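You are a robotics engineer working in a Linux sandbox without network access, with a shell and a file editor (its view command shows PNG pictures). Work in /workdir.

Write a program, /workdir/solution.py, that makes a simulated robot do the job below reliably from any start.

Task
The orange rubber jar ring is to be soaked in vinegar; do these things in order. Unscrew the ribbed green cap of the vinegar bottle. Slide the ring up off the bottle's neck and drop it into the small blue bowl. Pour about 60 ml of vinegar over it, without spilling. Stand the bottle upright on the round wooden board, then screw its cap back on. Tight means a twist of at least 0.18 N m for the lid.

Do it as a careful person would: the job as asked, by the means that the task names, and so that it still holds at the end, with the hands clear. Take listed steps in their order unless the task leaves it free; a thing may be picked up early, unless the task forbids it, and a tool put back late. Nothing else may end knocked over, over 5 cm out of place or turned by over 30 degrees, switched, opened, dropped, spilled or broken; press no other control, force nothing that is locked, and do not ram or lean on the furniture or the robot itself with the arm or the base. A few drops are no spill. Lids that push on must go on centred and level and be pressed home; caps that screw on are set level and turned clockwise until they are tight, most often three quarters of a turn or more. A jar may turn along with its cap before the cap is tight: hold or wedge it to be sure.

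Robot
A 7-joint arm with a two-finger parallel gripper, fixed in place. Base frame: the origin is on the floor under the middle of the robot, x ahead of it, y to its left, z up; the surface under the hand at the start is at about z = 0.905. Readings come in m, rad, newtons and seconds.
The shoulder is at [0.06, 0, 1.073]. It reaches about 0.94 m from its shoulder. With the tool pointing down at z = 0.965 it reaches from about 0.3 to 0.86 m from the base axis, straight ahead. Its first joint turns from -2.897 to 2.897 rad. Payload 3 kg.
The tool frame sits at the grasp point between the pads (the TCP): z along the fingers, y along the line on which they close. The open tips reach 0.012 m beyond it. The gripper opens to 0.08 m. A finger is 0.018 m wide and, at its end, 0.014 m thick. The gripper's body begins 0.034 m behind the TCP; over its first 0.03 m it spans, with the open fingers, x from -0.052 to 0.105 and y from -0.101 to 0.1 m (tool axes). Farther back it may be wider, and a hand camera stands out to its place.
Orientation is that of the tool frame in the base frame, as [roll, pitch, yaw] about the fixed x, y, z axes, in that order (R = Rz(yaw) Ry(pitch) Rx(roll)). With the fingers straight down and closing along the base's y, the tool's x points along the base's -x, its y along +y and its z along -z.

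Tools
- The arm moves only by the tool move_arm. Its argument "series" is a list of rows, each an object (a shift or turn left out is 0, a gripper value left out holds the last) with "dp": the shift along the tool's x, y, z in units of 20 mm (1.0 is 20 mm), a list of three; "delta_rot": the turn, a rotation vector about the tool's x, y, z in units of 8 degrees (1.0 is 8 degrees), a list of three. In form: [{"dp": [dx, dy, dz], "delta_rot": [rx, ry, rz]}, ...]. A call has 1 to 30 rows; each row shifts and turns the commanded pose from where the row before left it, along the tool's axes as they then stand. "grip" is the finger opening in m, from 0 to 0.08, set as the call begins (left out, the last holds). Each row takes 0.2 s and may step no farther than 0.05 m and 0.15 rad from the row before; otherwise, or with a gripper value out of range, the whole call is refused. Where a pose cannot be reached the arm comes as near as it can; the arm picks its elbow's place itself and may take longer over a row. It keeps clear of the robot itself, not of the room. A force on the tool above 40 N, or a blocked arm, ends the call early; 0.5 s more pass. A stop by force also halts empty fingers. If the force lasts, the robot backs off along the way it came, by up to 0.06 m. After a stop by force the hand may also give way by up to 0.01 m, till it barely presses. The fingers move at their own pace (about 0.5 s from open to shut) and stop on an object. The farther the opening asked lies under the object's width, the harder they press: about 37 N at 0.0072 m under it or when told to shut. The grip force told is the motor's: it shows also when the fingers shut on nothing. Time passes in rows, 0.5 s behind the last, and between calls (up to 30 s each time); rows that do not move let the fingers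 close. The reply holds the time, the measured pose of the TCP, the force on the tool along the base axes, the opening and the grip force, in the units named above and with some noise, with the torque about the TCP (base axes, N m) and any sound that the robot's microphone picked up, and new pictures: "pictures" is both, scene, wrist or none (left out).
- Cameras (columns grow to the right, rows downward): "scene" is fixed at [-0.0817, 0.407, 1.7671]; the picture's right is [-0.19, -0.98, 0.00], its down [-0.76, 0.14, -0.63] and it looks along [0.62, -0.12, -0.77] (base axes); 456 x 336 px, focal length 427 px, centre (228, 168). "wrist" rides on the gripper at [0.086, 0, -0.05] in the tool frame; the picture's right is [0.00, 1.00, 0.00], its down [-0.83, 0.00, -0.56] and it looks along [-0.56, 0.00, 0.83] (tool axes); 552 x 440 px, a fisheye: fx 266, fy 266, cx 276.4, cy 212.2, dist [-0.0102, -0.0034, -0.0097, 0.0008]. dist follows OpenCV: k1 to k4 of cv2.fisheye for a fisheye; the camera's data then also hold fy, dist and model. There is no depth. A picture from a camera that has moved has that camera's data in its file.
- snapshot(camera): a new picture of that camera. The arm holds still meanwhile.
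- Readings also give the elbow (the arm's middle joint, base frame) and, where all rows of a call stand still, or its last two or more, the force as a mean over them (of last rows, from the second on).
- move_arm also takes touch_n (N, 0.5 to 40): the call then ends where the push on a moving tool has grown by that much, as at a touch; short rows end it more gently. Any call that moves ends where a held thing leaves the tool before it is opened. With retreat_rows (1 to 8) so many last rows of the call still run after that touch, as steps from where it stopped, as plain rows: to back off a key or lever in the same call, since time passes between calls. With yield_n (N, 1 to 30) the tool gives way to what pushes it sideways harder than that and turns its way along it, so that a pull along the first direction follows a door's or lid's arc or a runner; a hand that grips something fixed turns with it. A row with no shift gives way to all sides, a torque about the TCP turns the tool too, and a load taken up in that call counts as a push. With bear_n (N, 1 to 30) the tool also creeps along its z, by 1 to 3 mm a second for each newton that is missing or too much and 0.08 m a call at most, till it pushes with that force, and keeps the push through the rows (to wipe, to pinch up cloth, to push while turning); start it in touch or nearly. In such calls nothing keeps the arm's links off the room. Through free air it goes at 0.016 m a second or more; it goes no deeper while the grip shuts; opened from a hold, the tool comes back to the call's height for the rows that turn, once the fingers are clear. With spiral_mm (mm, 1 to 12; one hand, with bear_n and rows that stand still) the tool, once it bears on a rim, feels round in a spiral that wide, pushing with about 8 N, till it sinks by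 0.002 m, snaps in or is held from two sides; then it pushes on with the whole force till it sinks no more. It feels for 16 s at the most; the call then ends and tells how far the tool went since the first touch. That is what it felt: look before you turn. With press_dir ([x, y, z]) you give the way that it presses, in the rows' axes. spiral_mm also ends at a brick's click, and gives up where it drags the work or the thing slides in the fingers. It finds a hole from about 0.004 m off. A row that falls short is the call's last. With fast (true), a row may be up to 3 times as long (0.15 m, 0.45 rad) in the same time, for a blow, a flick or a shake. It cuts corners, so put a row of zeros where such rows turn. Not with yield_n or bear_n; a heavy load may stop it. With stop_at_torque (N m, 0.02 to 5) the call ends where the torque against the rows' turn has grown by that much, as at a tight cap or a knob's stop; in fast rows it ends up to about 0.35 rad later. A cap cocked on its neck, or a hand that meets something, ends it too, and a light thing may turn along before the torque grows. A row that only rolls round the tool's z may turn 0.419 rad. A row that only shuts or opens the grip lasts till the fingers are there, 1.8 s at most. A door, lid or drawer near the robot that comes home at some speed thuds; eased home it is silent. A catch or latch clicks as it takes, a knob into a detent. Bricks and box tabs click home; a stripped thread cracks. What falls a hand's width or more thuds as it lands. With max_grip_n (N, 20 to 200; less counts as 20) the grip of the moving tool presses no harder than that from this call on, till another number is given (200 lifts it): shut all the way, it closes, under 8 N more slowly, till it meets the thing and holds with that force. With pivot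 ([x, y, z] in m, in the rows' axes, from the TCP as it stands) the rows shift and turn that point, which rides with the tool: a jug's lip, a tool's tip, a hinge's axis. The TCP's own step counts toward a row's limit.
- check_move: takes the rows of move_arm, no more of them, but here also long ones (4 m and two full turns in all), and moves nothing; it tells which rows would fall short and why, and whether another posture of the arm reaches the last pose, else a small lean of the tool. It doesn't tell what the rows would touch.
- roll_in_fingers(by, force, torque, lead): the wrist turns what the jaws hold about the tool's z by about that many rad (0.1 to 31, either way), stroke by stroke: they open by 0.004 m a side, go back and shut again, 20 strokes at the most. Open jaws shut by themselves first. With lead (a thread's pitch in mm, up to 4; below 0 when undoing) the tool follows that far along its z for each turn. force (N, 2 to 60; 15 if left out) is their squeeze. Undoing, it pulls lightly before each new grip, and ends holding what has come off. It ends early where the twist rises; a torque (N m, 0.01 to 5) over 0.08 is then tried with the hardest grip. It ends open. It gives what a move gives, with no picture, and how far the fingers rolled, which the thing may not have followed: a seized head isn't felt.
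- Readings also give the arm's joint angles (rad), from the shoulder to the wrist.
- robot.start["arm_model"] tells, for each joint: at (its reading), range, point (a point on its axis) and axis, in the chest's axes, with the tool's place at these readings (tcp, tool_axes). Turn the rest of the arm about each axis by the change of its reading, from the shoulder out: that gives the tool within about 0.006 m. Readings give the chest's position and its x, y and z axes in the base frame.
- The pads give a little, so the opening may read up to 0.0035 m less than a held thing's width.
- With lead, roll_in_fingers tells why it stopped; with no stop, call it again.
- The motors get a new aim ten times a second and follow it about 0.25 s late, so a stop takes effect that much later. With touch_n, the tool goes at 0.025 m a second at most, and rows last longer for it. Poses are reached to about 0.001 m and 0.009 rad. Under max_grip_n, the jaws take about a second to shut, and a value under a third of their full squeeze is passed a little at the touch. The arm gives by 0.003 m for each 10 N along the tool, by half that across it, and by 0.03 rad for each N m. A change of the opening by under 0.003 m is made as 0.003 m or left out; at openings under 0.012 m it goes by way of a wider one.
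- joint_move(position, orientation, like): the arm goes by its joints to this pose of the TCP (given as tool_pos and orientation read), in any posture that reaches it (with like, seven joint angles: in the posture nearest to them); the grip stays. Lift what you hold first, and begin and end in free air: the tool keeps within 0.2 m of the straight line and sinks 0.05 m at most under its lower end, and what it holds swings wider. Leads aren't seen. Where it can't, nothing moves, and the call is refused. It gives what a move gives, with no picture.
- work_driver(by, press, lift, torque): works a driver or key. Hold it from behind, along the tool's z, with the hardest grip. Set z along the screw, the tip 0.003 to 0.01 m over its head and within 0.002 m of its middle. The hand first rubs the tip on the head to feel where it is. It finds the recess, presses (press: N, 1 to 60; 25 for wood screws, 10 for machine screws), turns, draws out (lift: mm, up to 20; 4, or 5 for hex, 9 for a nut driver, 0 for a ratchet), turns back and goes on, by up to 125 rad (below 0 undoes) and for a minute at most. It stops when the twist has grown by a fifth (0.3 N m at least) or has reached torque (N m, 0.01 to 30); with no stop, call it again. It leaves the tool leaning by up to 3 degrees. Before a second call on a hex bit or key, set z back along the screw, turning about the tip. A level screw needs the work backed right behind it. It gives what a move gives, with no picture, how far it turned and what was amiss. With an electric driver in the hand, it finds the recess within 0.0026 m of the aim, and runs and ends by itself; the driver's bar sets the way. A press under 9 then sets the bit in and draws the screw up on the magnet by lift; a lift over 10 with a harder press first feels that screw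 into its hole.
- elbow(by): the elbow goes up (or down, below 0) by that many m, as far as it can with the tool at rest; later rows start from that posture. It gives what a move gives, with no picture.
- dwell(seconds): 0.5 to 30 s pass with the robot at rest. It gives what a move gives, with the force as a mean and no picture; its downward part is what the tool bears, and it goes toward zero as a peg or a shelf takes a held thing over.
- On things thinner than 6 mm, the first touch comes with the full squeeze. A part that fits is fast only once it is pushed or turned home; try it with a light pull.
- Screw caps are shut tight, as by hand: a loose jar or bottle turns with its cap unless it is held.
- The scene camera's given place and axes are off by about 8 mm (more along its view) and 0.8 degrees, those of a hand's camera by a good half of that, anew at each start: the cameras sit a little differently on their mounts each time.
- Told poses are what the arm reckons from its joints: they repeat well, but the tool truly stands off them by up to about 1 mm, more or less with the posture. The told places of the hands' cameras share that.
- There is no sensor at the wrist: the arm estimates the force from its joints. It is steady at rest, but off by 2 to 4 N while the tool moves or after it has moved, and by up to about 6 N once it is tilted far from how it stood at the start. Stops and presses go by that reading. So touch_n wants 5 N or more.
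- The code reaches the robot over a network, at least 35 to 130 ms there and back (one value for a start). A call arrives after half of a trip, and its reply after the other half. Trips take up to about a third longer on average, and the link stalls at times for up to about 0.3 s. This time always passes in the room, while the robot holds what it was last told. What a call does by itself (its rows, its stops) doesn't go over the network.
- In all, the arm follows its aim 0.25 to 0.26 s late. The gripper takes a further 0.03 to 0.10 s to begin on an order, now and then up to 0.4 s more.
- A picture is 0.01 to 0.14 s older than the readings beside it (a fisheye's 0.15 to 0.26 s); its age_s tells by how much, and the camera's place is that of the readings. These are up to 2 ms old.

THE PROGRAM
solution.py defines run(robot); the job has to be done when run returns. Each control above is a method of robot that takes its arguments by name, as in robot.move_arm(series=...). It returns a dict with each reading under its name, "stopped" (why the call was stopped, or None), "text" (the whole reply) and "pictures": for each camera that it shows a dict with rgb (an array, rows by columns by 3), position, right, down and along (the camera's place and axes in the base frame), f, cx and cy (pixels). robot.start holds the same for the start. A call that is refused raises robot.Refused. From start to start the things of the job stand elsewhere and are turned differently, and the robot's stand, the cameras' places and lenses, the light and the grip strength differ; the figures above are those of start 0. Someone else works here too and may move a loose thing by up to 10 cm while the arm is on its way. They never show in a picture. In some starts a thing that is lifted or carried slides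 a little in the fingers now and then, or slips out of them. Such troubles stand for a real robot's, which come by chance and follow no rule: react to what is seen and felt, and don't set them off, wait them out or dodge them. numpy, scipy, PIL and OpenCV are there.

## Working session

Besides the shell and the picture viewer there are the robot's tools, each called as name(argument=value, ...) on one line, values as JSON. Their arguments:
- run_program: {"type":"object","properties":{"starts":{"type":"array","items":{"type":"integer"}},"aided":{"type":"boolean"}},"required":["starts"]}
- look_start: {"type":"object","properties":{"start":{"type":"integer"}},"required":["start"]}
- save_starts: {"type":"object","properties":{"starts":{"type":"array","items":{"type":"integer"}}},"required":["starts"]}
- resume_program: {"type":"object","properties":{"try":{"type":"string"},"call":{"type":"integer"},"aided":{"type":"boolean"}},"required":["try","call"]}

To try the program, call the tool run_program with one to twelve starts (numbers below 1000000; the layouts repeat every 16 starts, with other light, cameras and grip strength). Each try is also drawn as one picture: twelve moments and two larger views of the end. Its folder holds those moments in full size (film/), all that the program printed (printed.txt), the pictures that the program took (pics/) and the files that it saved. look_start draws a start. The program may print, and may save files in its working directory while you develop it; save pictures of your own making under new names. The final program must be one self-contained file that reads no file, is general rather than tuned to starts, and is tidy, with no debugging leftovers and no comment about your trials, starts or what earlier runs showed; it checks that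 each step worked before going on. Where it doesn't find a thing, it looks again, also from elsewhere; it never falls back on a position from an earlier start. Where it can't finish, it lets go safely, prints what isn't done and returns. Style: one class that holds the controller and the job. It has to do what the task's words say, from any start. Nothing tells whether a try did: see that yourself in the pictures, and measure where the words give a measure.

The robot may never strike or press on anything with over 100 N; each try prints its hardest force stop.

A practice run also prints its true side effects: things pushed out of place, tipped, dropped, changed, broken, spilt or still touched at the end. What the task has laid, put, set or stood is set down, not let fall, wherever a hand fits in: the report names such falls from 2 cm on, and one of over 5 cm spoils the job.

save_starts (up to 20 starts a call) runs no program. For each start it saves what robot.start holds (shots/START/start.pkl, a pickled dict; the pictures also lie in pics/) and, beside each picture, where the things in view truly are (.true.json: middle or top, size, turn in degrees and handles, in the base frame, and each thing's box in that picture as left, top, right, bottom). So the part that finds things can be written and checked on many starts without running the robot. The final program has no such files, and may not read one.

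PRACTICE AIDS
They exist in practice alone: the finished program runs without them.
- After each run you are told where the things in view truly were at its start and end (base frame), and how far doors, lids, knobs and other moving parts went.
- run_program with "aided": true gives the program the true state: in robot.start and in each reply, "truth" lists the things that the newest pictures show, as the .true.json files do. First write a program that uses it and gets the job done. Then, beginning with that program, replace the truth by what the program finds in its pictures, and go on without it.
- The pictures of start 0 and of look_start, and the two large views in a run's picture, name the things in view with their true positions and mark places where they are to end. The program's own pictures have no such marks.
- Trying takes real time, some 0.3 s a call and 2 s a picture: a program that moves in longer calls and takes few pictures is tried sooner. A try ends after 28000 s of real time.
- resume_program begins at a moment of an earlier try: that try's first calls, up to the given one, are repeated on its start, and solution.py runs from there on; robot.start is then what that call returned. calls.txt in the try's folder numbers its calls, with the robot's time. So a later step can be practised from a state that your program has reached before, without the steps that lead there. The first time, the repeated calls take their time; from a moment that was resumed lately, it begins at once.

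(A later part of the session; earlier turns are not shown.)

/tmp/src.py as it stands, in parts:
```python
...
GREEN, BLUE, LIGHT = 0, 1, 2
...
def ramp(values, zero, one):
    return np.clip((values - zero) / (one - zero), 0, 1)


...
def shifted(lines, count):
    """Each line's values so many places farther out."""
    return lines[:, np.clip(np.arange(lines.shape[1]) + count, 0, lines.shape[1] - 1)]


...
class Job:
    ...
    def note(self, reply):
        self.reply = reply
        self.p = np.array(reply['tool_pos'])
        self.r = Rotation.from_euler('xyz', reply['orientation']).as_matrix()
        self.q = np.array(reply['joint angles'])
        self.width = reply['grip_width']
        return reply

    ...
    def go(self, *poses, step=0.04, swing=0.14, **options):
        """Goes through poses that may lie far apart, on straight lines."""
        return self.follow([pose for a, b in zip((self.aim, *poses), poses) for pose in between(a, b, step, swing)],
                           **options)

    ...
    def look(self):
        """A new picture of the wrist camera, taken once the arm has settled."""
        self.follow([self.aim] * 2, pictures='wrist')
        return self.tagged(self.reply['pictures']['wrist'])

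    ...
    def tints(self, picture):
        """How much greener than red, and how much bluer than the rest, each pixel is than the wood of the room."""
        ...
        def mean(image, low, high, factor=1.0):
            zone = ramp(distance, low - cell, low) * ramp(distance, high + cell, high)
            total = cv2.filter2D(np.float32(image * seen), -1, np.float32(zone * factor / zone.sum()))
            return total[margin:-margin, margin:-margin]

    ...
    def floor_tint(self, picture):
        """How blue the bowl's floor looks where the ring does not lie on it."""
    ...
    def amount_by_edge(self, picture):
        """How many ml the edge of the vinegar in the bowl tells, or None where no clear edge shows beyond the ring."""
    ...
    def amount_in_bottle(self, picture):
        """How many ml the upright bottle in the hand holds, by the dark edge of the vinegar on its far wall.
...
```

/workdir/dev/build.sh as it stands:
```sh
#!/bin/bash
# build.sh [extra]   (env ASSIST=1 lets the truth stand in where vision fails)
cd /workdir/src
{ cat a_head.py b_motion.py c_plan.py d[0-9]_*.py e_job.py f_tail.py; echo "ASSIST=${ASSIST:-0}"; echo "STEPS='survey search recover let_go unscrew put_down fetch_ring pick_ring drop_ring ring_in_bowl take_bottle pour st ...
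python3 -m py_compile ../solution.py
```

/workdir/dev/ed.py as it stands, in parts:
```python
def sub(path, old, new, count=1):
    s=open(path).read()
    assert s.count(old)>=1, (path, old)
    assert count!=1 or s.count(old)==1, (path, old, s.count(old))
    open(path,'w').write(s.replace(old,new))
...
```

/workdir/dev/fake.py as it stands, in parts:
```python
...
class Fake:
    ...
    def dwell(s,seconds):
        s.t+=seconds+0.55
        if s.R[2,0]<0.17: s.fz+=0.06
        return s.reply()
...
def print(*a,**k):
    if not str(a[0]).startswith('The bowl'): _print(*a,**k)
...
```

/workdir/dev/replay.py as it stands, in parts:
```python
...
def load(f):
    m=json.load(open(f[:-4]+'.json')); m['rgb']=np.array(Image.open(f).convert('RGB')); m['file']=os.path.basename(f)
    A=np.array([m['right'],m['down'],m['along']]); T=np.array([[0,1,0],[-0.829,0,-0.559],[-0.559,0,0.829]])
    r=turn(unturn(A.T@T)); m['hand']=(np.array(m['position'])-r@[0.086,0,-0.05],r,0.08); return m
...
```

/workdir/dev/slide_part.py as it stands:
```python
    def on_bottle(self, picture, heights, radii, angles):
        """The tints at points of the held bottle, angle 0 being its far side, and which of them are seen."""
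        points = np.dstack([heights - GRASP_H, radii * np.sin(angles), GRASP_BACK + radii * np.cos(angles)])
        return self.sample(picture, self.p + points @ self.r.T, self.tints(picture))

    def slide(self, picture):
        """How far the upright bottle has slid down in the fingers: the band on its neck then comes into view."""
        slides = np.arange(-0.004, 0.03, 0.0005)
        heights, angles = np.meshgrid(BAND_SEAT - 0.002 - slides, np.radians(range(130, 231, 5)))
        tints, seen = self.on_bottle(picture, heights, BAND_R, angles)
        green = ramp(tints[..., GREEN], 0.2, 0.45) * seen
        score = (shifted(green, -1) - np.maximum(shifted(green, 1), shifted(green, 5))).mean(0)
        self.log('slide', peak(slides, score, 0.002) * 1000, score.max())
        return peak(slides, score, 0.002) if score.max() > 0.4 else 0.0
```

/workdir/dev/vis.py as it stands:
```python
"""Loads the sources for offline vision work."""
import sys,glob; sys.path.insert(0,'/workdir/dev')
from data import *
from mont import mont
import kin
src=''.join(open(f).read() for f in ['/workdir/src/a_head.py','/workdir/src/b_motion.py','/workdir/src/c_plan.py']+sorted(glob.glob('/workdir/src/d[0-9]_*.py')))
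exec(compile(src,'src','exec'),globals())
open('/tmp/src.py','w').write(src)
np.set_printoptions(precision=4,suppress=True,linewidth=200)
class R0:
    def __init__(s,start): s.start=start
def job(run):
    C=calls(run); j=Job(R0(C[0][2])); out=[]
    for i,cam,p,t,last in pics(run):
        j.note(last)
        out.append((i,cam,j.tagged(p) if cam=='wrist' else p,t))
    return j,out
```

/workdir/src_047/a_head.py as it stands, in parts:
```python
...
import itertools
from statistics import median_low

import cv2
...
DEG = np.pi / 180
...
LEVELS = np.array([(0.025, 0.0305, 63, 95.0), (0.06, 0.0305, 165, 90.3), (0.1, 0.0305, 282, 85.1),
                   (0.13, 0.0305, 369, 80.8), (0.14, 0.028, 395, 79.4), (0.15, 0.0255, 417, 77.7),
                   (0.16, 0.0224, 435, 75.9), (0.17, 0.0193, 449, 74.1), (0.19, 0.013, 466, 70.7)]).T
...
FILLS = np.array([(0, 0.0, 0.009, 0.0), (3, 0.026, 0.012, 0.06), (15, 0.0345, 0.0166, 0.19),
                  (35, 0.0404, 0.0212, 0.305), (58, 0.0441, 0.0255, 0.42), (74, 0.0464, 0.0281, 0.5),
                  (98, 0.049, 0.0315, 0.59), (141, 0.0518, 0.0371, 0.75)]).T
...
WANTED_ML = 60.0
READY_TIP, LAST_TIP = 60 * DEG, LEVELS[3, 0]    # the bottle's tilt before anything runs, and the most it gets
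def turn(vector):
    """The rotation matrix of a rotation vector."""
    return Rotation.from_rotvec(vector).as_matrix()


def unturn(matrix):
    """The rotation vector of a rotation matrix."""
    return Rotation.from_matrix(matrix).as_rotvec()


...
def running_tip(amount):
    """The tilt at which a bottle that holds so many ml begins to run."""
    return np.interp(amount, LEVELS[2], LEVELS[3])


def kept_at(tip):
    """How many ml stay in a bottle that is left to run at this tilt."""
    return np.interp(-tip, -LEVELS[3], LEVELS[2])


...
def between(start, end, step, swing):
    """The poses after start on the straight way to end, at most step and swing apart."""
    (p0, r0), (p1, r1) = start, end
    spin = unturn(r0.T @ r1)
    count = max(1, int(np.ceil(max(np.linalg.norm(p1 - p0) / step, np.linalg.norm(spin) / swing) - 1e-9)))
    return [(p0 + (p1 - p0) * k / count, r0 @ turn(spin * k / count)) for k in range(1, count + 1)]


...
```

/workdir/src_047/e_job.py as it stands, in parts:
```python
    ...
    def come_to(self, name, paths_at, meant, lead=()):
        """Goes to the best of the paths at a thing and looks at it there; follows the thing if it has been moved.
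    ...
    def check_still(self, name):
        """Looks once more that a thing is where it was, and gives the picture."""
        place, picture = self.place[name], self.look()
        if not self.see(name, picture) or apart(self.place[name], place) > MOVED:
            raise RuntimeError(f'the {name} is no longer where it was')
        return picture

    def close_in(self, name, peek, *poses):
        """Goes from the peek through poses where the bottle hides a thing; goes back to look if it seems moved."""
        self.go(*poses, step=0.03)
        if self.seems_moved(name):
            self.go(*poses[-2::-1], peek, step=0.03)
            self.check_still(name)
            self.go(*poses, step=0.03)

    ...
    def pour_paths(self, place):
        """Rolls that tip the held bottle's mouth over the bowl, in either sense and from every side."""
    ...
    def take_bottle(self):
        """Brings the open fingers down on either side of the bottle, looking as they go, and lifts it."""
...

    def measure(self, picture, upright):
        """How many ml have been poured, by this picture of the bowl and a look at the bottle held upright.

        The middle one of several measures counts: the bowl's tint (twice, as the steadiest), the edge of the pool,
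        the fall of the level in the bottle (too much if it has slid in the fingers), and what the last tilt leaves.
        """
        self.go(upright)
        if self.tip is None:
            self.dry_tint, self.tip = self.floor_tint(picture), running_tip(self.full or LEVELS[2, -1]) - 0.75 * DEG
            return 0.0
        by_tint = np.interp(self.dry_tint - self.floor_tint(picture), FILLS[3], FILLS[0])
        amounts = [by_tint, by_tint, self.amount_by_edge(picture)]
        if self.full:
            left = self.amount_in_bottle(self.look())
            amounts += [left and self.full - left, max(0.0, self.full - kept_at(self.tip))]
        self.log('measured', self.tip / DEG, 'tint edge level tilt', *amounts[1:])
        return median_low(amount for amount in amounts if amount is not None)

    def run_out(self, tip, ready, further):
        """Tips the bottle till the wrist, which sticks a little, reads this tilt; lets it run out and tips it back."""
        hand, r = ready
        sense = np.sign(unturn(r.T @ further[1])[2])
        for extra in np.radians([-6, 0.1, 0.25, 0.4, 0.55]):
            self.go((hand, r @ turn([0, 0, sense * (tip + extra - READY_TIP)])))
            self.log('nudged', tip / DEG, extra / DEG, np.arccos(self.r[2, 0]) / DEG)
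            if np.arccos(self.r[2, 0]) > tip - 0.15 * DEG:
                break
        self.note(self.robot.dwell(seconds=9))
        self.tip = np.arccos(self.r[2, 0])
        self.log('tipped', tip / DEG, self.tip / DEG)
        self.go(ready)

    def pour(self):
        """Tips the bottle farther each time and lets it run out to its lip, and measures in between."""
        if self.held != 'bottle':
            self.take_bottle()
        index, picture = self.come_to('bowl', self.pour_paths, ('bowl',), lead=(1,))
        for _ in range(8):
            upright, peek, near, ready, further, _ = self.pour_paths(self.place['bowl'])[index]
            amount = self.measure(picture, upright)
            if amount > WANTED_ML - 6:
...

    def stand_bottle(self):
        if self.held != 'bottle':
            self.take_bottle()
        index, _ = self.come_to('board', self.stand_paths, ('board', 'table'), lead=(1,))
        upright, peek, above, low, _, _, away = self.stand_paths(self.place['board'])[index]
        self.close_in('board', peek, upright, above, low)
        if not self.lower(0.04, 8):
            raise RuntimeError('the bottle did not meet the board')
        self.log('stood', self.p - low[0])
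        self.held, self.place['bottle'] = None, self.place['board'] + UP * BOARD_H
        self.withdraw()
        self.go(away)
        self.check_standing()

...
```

View /tmp/m.png

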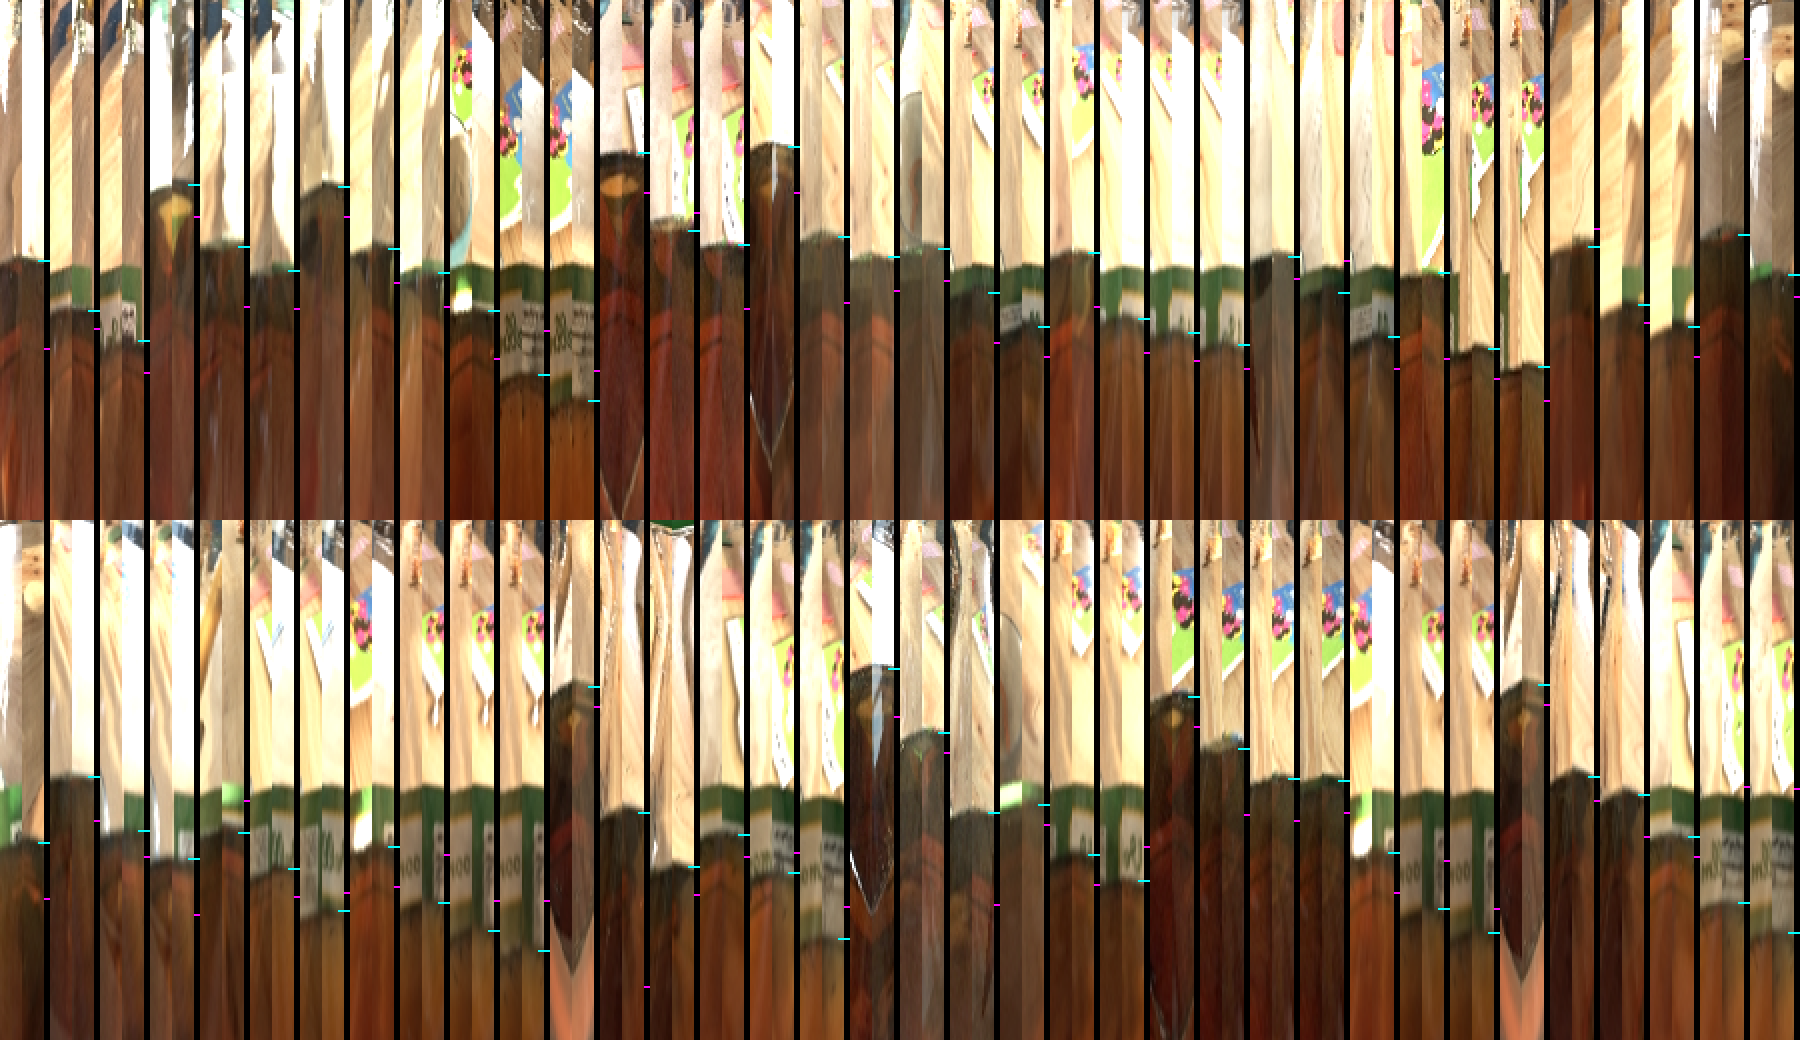

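```bash
cd /workdir/dev; cat > t_lv4.py <<'E'
from replay import *
data=pickle.load(open('/tmp/walls.pkl','rb'))
levels = np.arange(0.06, 0.19, 0.0005)
def sc(tints,k=None,a=None,b=None,keep=True):
    blue = tints[..., LIGHT] + tints[..., BLUE]
    drop = np.tanh(np.maximum(shifted(blue, 3) - shifted(blue, -3), 0) / 0.4)
    dark = np.mean([ramp(shifted(blue, -q), -0.2, -0.6) for q in range(3, 30, 3)], axis=0)
    no_label = ramp(shifted(tints[..., GREEN], -5), 0.3, 0.15) if keep else 1
    brown = 1 if k is None else ramp(shifted(tints[..., GREEN], -k), a, b)
    return (drop * dark * no_label*brown).mean(0)
ref=[sc(t).argmax() for _,_,t,_ in data]
for keep in (True,False):
 for k,a,b in [(None,0,0),(5,0.2,0.0),(8,0.2,0.0),(8,0.15,0.0),(10,0.15,0.0),(10,0.15,-0.05),(12,0.15,0.0),(12,0.15,-0.05),(12,0.1,-0.05),(16,0.1,-0.1)]:
    best=[];ratio=[];moved=0
    for (name,_,t,_),i0 in zip(data,ref):
        s=sc(t,k,a,b,keep); near=np.abs(np.arange(len(s))-i0)<=8
        best.append(s[near].max()); ratio.append(s[~near].max()/s[near].max()); moved+=abs(s.argmax()-i0)>2
    o=np.argsort(ratio)[::-1][:4]
    print(keep,k,a,b,'min',np.round(np.sort(best)[:3],2),'moved',moved,[(data[i][0][-3:],round(float(ratio[i]),2)) for i in o])
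E
python3 t_lv4.py
```

```text
True None 0 0 min [0.46 0.49 0.51] moved 0 [('314', 0.96), ('314', 0.93), ('314', 0.89), ('304', 0.82)]
True 5 0.2 0.0 min [0.33 0.45 0.45] moved 1 [('306', 1.0), ('304', 0.83), ('321', 0.74), ('323', 0.73)]
True 8 0.2 0.0 min [0.38 0.48 0.49] moved 1 [('306', 0.86), ('304', 0.82), ('304', 0.66), ('321', 0.65)]
True 8 0.15 0.0 min [0.36 0.43 0.45] moved 1 [('306', 0.9), ('304', 0.82), ('321', 0.69), ('304', 0.66)]
True 10 0.15 0.0 min [0.39 0.47 0.48] moved 0 [('306', 0.84), ('304', 0.82), ('304', 0.66), ('313', 0.62)]
True 10 0.15 -0.05 min [0.31 0.35 0.45] moved 2 [('306', 1.05), ('304', 0.82), ('304', 0.68), ('323', 0.65)]
True 12 0.15 0.0 min [0.41 0.49 0.49] moved 0 [('304', 0.82), ('306', 0.8), ('314', 0.69), ('313', 0.69)]
True 12 0.15 -0.05 min [0.33 0.37 0.47] moved 0 [('306', 0.98), ('304', 0.82), ('313', 0.68), ('304', 0.66)]
True 12 0.1 -0.05 min [0.22 0.3  0.31] moved 2 [('306', 1.1), ('304', 0.82), ('321', 0.75), ('323', 0.71)]
True 16 0.1 -0.1 min [0.25 0.29 0.33] moved 1 [('306', 0.98), ('304', 0.82), ('322', 0.8), ('321', 0.79)]
False None 0 0 min [0.46 0.49 0.51] moved 7 [('306', 2.11), ('308', 1.89), ('314', 1.48), ('314', 1.48)]
False 5 0.2 0.0 min [0.33 0.45 0.45] moved 1 [('306', 1.0), ('304', 0.83), ('321', 0.74), ('323', 0.73)]
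False 8 0.2 0.0 min [0.38 0.48 0.49] moved 1 [('306', 0.86), ('304', 0.82), ('304', 0.66), ('321', 0.65)]
False 8 0.15 0.0 min [0.36 0.43 0.45] moved 1 [('306', 0.9), ('304', 0.82), ('321', 0.69), ('304', 0.66)]
False 10 0.15 0.0 min [0.39 0.47 0.48] moved 0 [('306', 0.84), ('304', 0.82), ('304', 0.66), ('313', 0.64)]
False 10 0.15 -0.05 min [0.31 0.35 0.45] moved 3 [('306', 1.05), ('304', 0.82), ('304', 0.68), ('301', 0.63)]
False 12 0.15 0.0 min [0.41 0.49 0.49] moved 0 [('308', 0.98), ('304', 0.82), ('306', 0.8), ('314', 0.72)]
False 12 0.15 -0.05 min [0.33 0.37 0.47] moved 0 [('306', 0.98), ('308', 0.84), ('304', 0.82), ('313', 0.7)]
False 12 0.1 -0.05 min [0.22 0.3  0.31] moved 2 [('306', 1.1), ('304', 0.82), ('321', 0.75), ('306', 0.71)]
False 16 0.1 -0.1 min [0.25 0.29 0.33] moved 1 [('306', 0.98), ('308', 0.93), ('304', 0.82), ('301', 0.79)]
```

```bash
cd /workdir/dev; cat ed.py; grep -n "median_low\|self.tip\|self.full\|dry_tint" ../src/*.py | cut -c1-170; cat > /tmp/e.py <<'E'
from ed import *
import glob
for f in glob.glob('/workdir/src/*.py'):
    s=open(f).read(); t=s
    t=t.replace("""        no_label = ramp(shifted(tints[..., GREEN], -5), 0.3, 0.15)
        score = (drop * dark * no_label).mean(0)""","""        brown = ramp(shifted(tints[..., GREEN], -10), 0.15, 0.0)
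        score = (drop * dark * brown).mean(0)""")
    t=t.replace("from statistics import median_low\n","")
    if t!=s: print('edited',f); open(f,'w').write(t)
f='/workdir/src/e_job.py'; s=open(f).read()
a=s.index('    def measure(self'); b=s.index('    def stand_bottle(self')
new='''    def measure(self, picture, upright):
        """Finds how many ml have been poured, by this picture of the bowl and a look at the bottle held upright.

        The middle one of several measures counts: the bowl's tint (twice, as the steadiest), the edge of the pool,
        the fall of the level in the bottle (too much if it has slid in the fingers), and what the tilt led to expect.
        """
        self.go(upright)
        if self.tip is None:
            self.dry_tint, self.tip = self.floor_tint(picture), running_tip(self.full or LEVELS[2, -1])
            return
        by_tint = np.interp(self.dry_tint - self.floor_tint(picture), FILLS[3], FILLS[0])
        left = self.full and self.amount_in_bottle(self.look())
        amounts = [by_tint, by_tint, self.amount_by_edge(picture), left and self.full - left, self.poured]
        self.log('measured', self.tip / DEG, 'tint edge level tilt', *amounts[1:])
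        self.poured = np.median([amount for amount in amounts if amount is not None])

    def run_out(self, amount, ready, further):
        """Tips the bottle till the wrist, which sticks a little, reads the tilt that lets so many ml more run out."""
        hand, r = ready
        sense, kept = np.sign(unturn(r.T @ further[1])[2]), kept_at(self.tip)
        tip = running_tip(kept - amount)
        for extra in np.radians([-6, 0.1, 0.25, 0.4, 0.55]):
            self.go((hand, r @ turn([0, 0, sense * (tip + extra - READY_TIP)])))
            self.log('nudged', tip / DEG, extra / DEG, np.arccos(self.r[2, 0]) / DEG)
            if np.arccos(self.r[2, 0]) > tip - 0.15 * DEG:
                break
        self.note(self.robot.dwell(seconds=9))
        self.tip = np.arccos(self.r[2, 0])
        self.poured += kept - kept_at(self.tip)
        self.log('tipped', tip / DEG, self.tip / DEG)
        self.go(ready)

    def pour(self):
        """Lets a good half of what is missing run out each time, and measures in between."""
        if self.held != 'bottle':
            self.take_bottle()
        index, picture = self.come_to('bowl', self.pour_paths, ('bowl',), lead=(1,))
        for _ in range(12):
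            upright, peek, near, ready, further, _ = self.pour_paths(self.place['bowl'])[index]
            self.measure(picture, upright)
            if self.poured > WANTED_ML - 5:
                print(f'The bowl holds about {self.poured:.0f} ml.')
                return
            self.go(peek)
            self.close_in('bowl', peek, near, ready)
            self.run_out(max(5.0, 0.55 * (WANTED_ML - self.poured)), ready, further)
            self.go(near, peek, step=0.03)
            picture = self.check_still('bowl')
        raise RuntimeError('too little vinegar comes')

'''
open(f,'w').write(s[:a]+new+s[b:])
E
PYTHONPATH=. python3 /tmp/e.py; sed -n 1,14p ../src/a_head.py; grep -n "def __init__" -A28 ../src/*.py | cut -d- -f3- | cut -c1-130
```

```text
def sub(path, old, new, count=1):
    s=open(path).read()
    assert s.count(old)>=1, (path, old)
    assert count!=1 or s.count(old)==1, (path, old, s.count(old))
    open(path,'w').write(s.replace(old,new))
def cut(path, start, end, new):
    s=open(path).read(); a=s.index(start); b=s.index(end,a) if end else len(s)
    open(path,'w').write(s[:a]+new+s[b:])
A,B,C,D1,D2,D3,E,Z=['/workdir/src/'+f for f in 'a_head.py b_motion.py c_plan.py d1_camera.py d2_things.py d3_find.py e_job.py z_dev.py'.split()]
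../src/a_head.py:7:from statistics import median_low
../src/b_motion.py:44:        self.dry_tint = None            # the tint of the bowl's floor before the pour
../src/b_motion.py:45:        self.full = None                # how many ml the bottle held before the pour
../src/b_motion.py:46:        self.tip = None                 # how far the bottle has been tipped
../src/e_job.py:442:        if self.tip is None:
../src/e_job.py:443:            self.full = self.amount_in_bottle(self.look())
../src/e_job.py:454:        if self.tip is None:
../src/e_job.py:455:            self.dry_tint, self.tip = self.floor_tint(picture), running_tip(self.full or LEVELS[2, -1]) - 0.75 * DEG
../src/e_job.py:457:        by_tint = np.interp(self.dry_tint - self.floor_tint(picture), FILLS[3], FILLS[0])
../src/e_job.py:459:        if self.full:
../src/e_job.py:461:            amounts += [left and self.full - left, max(0.0, self.full - kept_at(self.tip))]
../src/e_job.py:462:        self.log('measured', self.tip / DEG, 'tint edge level tilt', *amounts[1:])
../src/e_job.py:463:        return median_low(amount for amount in amounts if amount is not None)
../src/e_job.py:475:        self.tip = np.arccos(self.r[2, 0])
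../src/e_job.py:476:        self.log('tipped', tip / DEG, self.tip / DEG)
../src/e_job.py:492:            self.run_out(running_tip(kept_at(self.tip) - 0.85 * (WANTED_ML - amount)), ready, further)
../src/z_dev.py:78:    state = {k: (v.copy() if isinstance(v, (dict, set)) else v) for k, v in vars(self).items() if k in 'mount table scene_error place wood marks held l
edited /workdir/src/a_head.py
edited /workdir/src/d3_find.py
"""Soaks a jar ring in vinegar.

The robot unscrews the bottle's cap, slides the ring off the neck into the bowl, pours 60 ml over it,
stands the bottle on the board and screws the cap back on. Lengths are in metres, angles in radians.
"""
import itertools

import cv2
import numpy as np
from scipy.optimize import least_squares
from scipy.spatial import cKDTree
from scipy.spatial.transform import Rotation

UP = np.array([0.0, 0.0, 1.0])
../src/b_motion.py:24:    def __init__(self, robot):
        self.robot = robot
        self.load_arm(robot.start)
        self.note(robot.start)
        self.aim = (self.p, self.r)     # the pose last commanded
        self.first = self.tagged(robot.start['pictures']['wrist'])
        self.table = TABLE_GUESS
        self.mount = np.zeros(6)        # how far the wrist camera sits off its told pose
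        self.scene_error = np.zeros(3)  # how far off the scene camera sees things on the table
        self.wood = {}                  # the tints of wood, for each camera
        self.place = {}                 # where the foot of each thing was last seen
        self.bare = np.empty((0, 3))    # places on the bare table
        self.tall = None                # places where other things rise high over it
        self.marks = ('cap', 'ring')    # the parts by which the bottle is known now
        self.shunned = []               # attitudes of the hand in which the present step went wrong
        self.held = None                # the name of what the hand carries
        self.lean = None                # how the hand takes the cap: tilt, roll, stroke
        self.swung = 0.0                # how much of the stroke is used up
        self.fallen = set()             # what has left the fingers and has not been seen to since
        self.ring_at = BY_FACES         # where the held ring's middle is in the tool frame
        self.dry_tint = None            # the tint of the bowl's floor before the pour
        self.full = None                # how many ml the bottle held before the pour
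        self.tip = None                 # how far the bottle has been tipped

    # ------------------------------------------------------------------ moving

    def note(self, reply):
        self.reply = reply
        self.p = np.array(reply['tool_pos'])

../src/z_dev.py:9:    def __init__(s, robot):
        s.r, s.start, s.truth, s.calls, s.notes = robot, robot.start, {}, [('start', {}, robot.start)], []
        s.take(robot.start)

    def take(s, o):
        for t in o.get('truth') or []:
            old = s.truth.get(t['name'])
            if old and t['name'] in (KEY['bowl'], KEY['board']) and apart(old['centre'], t['centre']) > 0.004:
                print('   [%d] !!MOVED %s %s -> %s' % (len(s.calls) - 1, t['name'], old['centre'], t['centre']))
            s.truth[t['name']] = t

    def __getattr__(s, name):
        if name == 'Refused':
            return s.r.Refused
        def call(**kw):
            o = getattr(s.r, name)(**kw)
            s.calls.append((name, kw, o)); s.take(o)
            extra = [l for l in o['text'].split('\n') if not l.startswith(('clock', 'tool_pos', 'orientation', 'ft_force', 'torque
            extra = [l[:260] for l in extra if l.strip() and '.png' not in l and l != 'taken']
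            extra = [l for l in extra if 'as much as was asked' not in l]
            if extra: print('   [%d] %s %s' % (len(s.calls) - 1, name, ' | '.join(extra)))
            return o
        return call


def _log(self, tag, *more):
    o = self.reply
    T = self.robot.truth
    seen = {t['name'] for t in self.robot.calls[-1][2].get('truth') or []}
```

```bash
cd /workdir/dev; cat > /tmp/e.py <<'E'
from ed import *
sub(B,"""        self.tip = None                 # how far the bottle has been tipped
""","""        self.tip = None                 # how far the bottle has been tipped
        self.poured = 0.0               # how many ml the bowl holds
""")
sub(Z,"'mount table scene_error","'poured mount table scene_error")
E
PYTHONPATH=. python3 /tmp/e.py; sh build.sh; wc -l ../solution.py
```

```text
1536 ../solution.py
```

run_program(starts=[330,331,336,339,340,341,342,343])

```text
start 330: the program ran to its end; ended at 318 s after 275 calls; force stops 6, the hardest at 41 N; side effects: none; picture: runs/049_start330/film.png
truly, at the start (base frame, m): condiment bottle middle [0.584, 0.641, 1.021], turned -169.0 degrees; rubber jar seal middle [0.584, 0.641, 1.077], turned -169.0 degrees; small bowl middle [0.303, 0.512, 0.938], turned -8.0 degrees; round cheese board middle [0.679, 0.341, 0.912], turned 56.0 degrees; lid middle [0.584, 0.641, 1.132], turned -169.0 degrees
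truly, at the end (base frame, m): condiment bottle middle [0.581, 0.64, 1.021], turned -159.0 degrees; rubber jar seal middle [0.581, 0.64, 1.078], turned -159.0 degrees; small bowl middle [0.303, 0.512, 0.938], turned -8.0 degrees; round cheese board middle [0.679, 0.341, 0.912], turned 56.0 degrees; lid middle [0.582, 0.64, 1.135], turned -113.0 degrees
tool passed its limit at 40 N (the readings are from after the stop); the commanded pose is now the measured one.
[268] 310.6s >> let_go [ 0.06  0.96  1.21  1.36 -0.92  0.6  -3.11] | p [0.5823 0.6395 1.1412] F [-1.8, 1.8, -1.8] w 0.0306 37.8 
[268] 310.6s >> recover [ 0.06  0.96  1.21  1.36 -0.92  0.6  -3.11] | p [0.5823 0.6395 1.1412] F [-1.8, 1.8, -1.8] w 0.0306 37.8 
Not done: unscrew the cap; slide the ring off the neck and drop it into the bowl; pour 60 ml of vinegar over the ring; stand the bottle on the board; screw the cap back on; leave the capped bottle standing on the board.
cpu 12

start 331: the program ran to its end; ended at 487 s after 317 calls; force stops 0; side effects: none; picture: runs/049_start331/film.png
truly, at the start (base frame, m): condiment bottle middle [0.459, 0.248, 1.021], turned 18.0 degrees; rubber jar seal middle [0.459, 0.248, 1.077], turned 18.0 degrees; small bowl middle [0.509, 0.42, 0.938], turned 82.0 degrees; round cheese board middle [0.671, 0.247, 0.912], turned 41.0 degrees; lid middle [0.459, 0.248, 1.132], turned 18.0 degrees
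truly, at the end (base frame, m): condiment bottle middle [0.664, 0.243, 1.035], turned -148.0 degrees; small bowl middle [0.509, 0.42, 0.938], turned 82.0 degrees; round cheese board middle [0.671, 0.247, 0.912], turned 40.0 degrees; lid middle [0.664, 0.243, 1.146], turned 117.0 degrees
 0.3099 -0.6037] | p [0.6653 0.2427 1.1497] F [0.1, 0.1, 33.1] w 0.0309 32.6 
[309] 478.6s twist 266.667 rise -3.9 0.151 [ 0.3099 -0.5037] | p [0.6653 0.2428 1.1497] F [0.6, -1.4, 32.8] w 0.0309 31.8 
[310] 480.4s twist 300.0 rise -3.9 0.048 [-0.1901 -1.3037] | p [0.6648 0.242  1.1497] F [0.0, -1.0, 34.6] w 0.0309 32.1 
[315] 485.4s tight True -1.7 -3.9 | p [0.6653 0.2414 1.2135] F [0.3, 2.5, 0.4] w 0.0795 0.1 
   [316] spot board w n1 reach 0.015 score 1.17 err None [0.6718 0.2472 0.9057]
   [316] spot bottle w n1 reach 0.015 score 1.60 err None [0.6656 0.2422 0.9197]
The job is done.
cpu 15

start 336: the program ran to its end; ended at 398 s after 257 calls; force stops 0; side effects: none; picture: runs/049_start336/film.png
truly, at the start (base frame, m): condiment bottle middle [0.482, 0.576, 1.021], turned -107.0 degrees; rubber jar seal middle [0.482, 0.576, 1.077], turned -107.0 degrees; small bowl middle [0.363, 0.515, 0.938], turned -133.0 degrees; round cheese board middle [0.537, 0.178, 0.912], turned 72.0 degrees
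truly, at the end (base frame, m): condiment bottle middle [0.538, 0.178, 1.035], turned 103.0 degrees; small bowl middle [0.363, 0.515, 0.938], turned -133.0 degrees; round cheese board middle [0.538, 0.179, 0.912], turned 71.0 degrees; lid middle [0.538, 0.178, 1.146], turned 58.0 degrees
.3237  0.1629] | p [0.5383 0.1783 1.1503] F [-0.8, 0.7, 33.7] w 0.0307 30.5 
[249] 388.7s twist 266.667 rise -2.7 0.411 [-0.3237 -0.0371] | p [0.5383 0.1781 1.1502] F [0.1, -0.7, 32.8] w 0.0307 30.9 
[250] 390.5s twist 300.0 rise -2.5 0.314 [-0.3237 -0.3371] | p [0.5383 0.1778 1.1504] F [1.1, -0.2, 31.2] w 0.0307 30.5 
[255] 395.2s tight True -0.8 -2.5 | p [0.538  0.1785 1.216 ] F [-0.3, 0.0, 0.1] w 0.0801 0.0 
   [256] spot board w n1 reach 0.015 score 1.10 err None [0.5378 0.179  0.9044]
   [256] spot bottle w n1 reach 0.015 score 1.60 err None [0.5396 0.1767 0.9184]
The job is done.
cpu 12

start 339: the program ran to its end; ended at 497 s after 373 calls; force stops 0; side effects: none; picture: runs/049_start339/film.png
truly, at the start (base frame, m): condiment bottle middle [0.547, 0.622, 1.021], turned 172.0 degrees; rubber jar seal middle [0.547, 0.622, 1.077], turned 172.0 degrees; small bowl middle [0.397, 0.52, 0.938], turned -109.0 degrees; round cheese board middle [0.751, 0.421, 0.912], turned 7.0 degrees
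truly, at the end (base frame, m): condiment bottle middle [0.753, 0.42, 1.035], turned -6.0 degrees; small bowl middle [0.397, 0.52, 0.938], turned -109.0 degrees; round cheese board middle [0.751, 0.422, 0.912], turned 6.0 degrees; lid middle [0.753, 0.42, 1.146], turned 5.0 degrees; lilac bunch middle [1.047, 0.194, 1.231], turned -135.0 degrees
] 470.4s twist 293.333 rise -2.7 0.489 [ 0.8616 -0.0948] | p [0.7529 0.4189 1.1546] F [2.1, -0.6, 32.5] w 0.0306 33.0 
   sight bottle None
   sight bottle None
   sight bottle None
   aimed bottle None
[366] 489.3s twist 320.0 rise -2.8 0.214 [-1.0106  1.1712] | p [0.7533 0.4204 1.1544] F [0.0, 0.2, 28.6] w 0.0307 32.8 
[371] 494.8s tight True -1.1 -2.8 | p [0.7257 0.4    1.2151] F [-0.8, 1.8, 1.0] w 0.08 0.1 
   [372] spot board w n1 reach 0.015 score 1.54 err None [0.7512 0.4222 0.905 ]
   [372] spot bottle w n1 reach 0.015 score 1.60 err None [0.7541 0.4201 0.919 ]
The job is done.
cpu 12

start 340: the program ran to its end; ended at 418 s after 283 calls; force stops 0; side effects: none; picture: runs/049_start340/film.png
truly, at the start (base frame, m): condiment bottle middle [0.537, 0.457, 1.021], turned 174.0 degrees; rubber jar seal middle [0.537, 0.457, 1.077], turned 174.0 degrees; small bowl middle [0.276, 0.497, 0.938], turned -102.0 degrees; round cheese board middle [0.672, 0.375, 0.912], turned 46.0 degrees
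truly, at the end (base frame, m): condiment bottle middle [0.674, 0.372, 1.035], turned 16.0 degrees; small bowl middle [0.276, 0.497, 0.938], turned -102.0 degrees; round cheese board middle [0.672, 0.375, 0.912], turned 45.0 degrees; lid middle [0.674, 0.372, 1.146], turned 13.0 degrees
.1654  0.3175] | p [0.6717 0.3736 1.1518] F [-1.3, 0.4, 30.8] w 0.0304 32.3 
[275] 408.4s twist 280.0 rise -5.2 0.447 [0.4346 0.4175] | p [0.6723 0.3737 1.1515] F [-0.5, -0.2, 31.1] w 0.0304 32.2 
[276] 410.4s twist 315.0 rise -5.5 0.595 [ 0.5346 -0.2825] | p [0.6724 0.373  1.1512] F [-3.0, -5.5, 33.7] w 0.0304 32.0 
[281] 415.9s tight True -1.1 -5.5 | p [0.6642 0.3797 1.2161] F [-1.3, -1.0, -0.4] w 0.0798 0.0 
   [282] spot board w n1 reach 0.015 score 1.12 err None [0.6712 0.3764 0.9056]
   [282] spot bottle w n1 reach 0.015 score 1.55 err None [0.6755 0.3715 0.9196]
The job is done.
cpu 12

start 341: the program ran to its end; ended at 445 s after 295 calls; force stops 0; side effects: none; picture: runs/049_start341/film.png
truly, at the start (base frame, m): condiment bottle middle [0.75, 0.145, 1.021], turned 95.0 degrees; rubber jar seal middle [0.75, 0.145, 1.077], turned 95.0 degrees; small bowl middle [0.556, 0.128, 0.938], turned 55.0 degrees; round cheese board middle [0.579, -0.181, 0.912], turned -70.0 degrees; lid middle [0.75, 0.145, 1.132], turned 95.0 degrees
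truly, at the end (base frame, m): condiment bottle middle [0.581, -0.184, 1.035], turned -39.0 degrees; small bowl middle [0.556, 0.128, 0.938], turned 55.0 degrees; round cheese board middle [0.58, -0.181, 0.912], turned -71.0 degrees; lid middle [0.581, -0.184, 1.146], turned -152.0 degrees
 0.5812 -0.1833  1.1515] F [-0.6, 0.6, 30.4] w 0.0303 37.3 
[287] 436.2s twist 266.667 rise -2.9 0.175 [-0.0523 -0.4448] | p [ 0.5808 -0.1835  1.1515] F [-0.9, 0.2, 32.2] w 0.0303 37.2 
[288] 438.0s twist 300.0 rise -3.0 0.204 [-0.0523 -0.2448] | p [ 0.5808 -0.1833  1.1514] F [-0.5, -0.5, 32.6] w 0.0303 38.0 
[293] 443.2s tight True -1.0 -3.0 | p [ 0.5808 -0.1839  1.2169] F [-0.8, 0.5, -0.5] w 0.0799 0.1 
   [294] spot board w n1 reach 0.015 score 1.27 err None [ 0.5804 -0.1808  0.9054]
   [294] spot bottle w n1 reach 0.015 score 1.60 err None [ 0.5827 -0.1848  0.9194]
The job is done.
cpu 12

start 342: the program ran to its end; ended at 549 s after 407 calls; force stops 0; side effects: none; picture: runs/049_start342/film.png
truly, at the start (base frame, m): condiment bottle middle [0.491, 0.613, 1.021], turned 8.0 degrees; rubber jar seal middle [0.491, 0.613, 1.077], turned 8.0 degrees; small bowl middle [0.473, 0.408, 0.938], turned 11.0 degrees; round cheese board middle [0.77, 0.36, 0.912], turned -23.0 degrees
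truly, at the end (base frame, m): condiment bottle middle [0.769, 0.361, 1.035], turned -139.0 degrees; small bowl middle [0.473, 0.408, 0.938], turned 11.0 degrees; round cheese board middle [0.769, 0.361, 0.912], turned -25.0 degrees; lid middle [0.769, 0.361, 1.146], turned 102.0 degrees
.8s twist 293.333 rise -0.9 0.221 [-0.1312 -0.8928] | p [0.7683 0.3599 1.1562] F [-0.6, -1.9, 31.8] w 0.0304 33.5 
   sight bottle None
   sight bottle None
   sight bottle None
   aimed bottle None
[400] 540.6s twist 320.0 rise -0.6 0.246 [-0.6964  1.2893] | p [0.7685 0.3612 1.1566] F [1.4, -1.4, 30.0] w 0.0304 33.0 
[405] 546.6s tight True 0.2 -0.6 | p [0.7372 0.3459 1.218 ] F [-1.6, -2.0, -1.5] w 0.0802 0.1 
   [406] spot board w n1 reach 0.015 score 1.55 err None [0.7691 0.3613 0.9064]
   [406] spot bottle w n1 reach 0.015 score 1.60 err None [0.7689 0.3613 0.9204]
The job is done.
cpu 12

start 343: the program ran to its end; ended at 454 s after 315 calls; force stops 0; side effects: none; picture: runs/049_start343/film.png
truly, at the start (base frame, m): condiment bottle middle [0.622, 0.069, 1.021], turned 131.0 degrees; rubber jar seal middle [0.622, 0.069, 1.077], turned 131.0 degrees; small bowl middle [0.699, 0.221, 0.938], turned 53.0 degrees; round cheese board middle [0.733, -0.294, 0.912], turned -7.0 degrees; lid middle [0.622, 0.069, 1.132], turned 131.0 degrees
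truly, at the end (base frame, m): condiment bottle middle [0.727, -0.295, 1.035], turned -54.0 degrees; small bowl middle [0.699, 0.221, 0.938], turned 53.0 degrees; round cheese board middle [0.733, -0.295, 0.912], turned -8.0 degrees; lid middle [0.727, -0.295, 1.146], turned -46.0 degrees; lilac bunch middle [0.476, -0.552, 1.231], turned 136.0 degrees; tall vase middle [0.488, -0.573, 1.055], turned 135.0 degrees
92.5 rise -3.5 0.374 [0.5383 1.3354] | p [ 0.7267 -0.2937  1.1538] F [-0.6, -2.0, 34.8] w 0.0306 38.0 
   sight bottle None
   sight bottle None
   sight bottle None
   aimed bottle None
[308] 447.6s twist 325.0 rise -3.6 0.208 [ 0.2335 -0.6641] | p [ 0.7274 -0.2952  1.1544] F [-2.1, -1.7, 31.2] w 0.0305 38.0 
[313] 452.2s tight True -1.4 -3.6 | p [ 0.7103 -0.2968  1.2182] F [-0.5, -1.6, -1.3] w 0.08 0.1 
   [314] spot board w n1 reach 0.015 score 1.05 err None [ 0.7334 -0.2943  0.9054]
   [314] spot bottle w n1 reach 0.015 score 1.56 err None [ 0.7298 -0.2942  0.9194]
The job is done.
cpu 12
```

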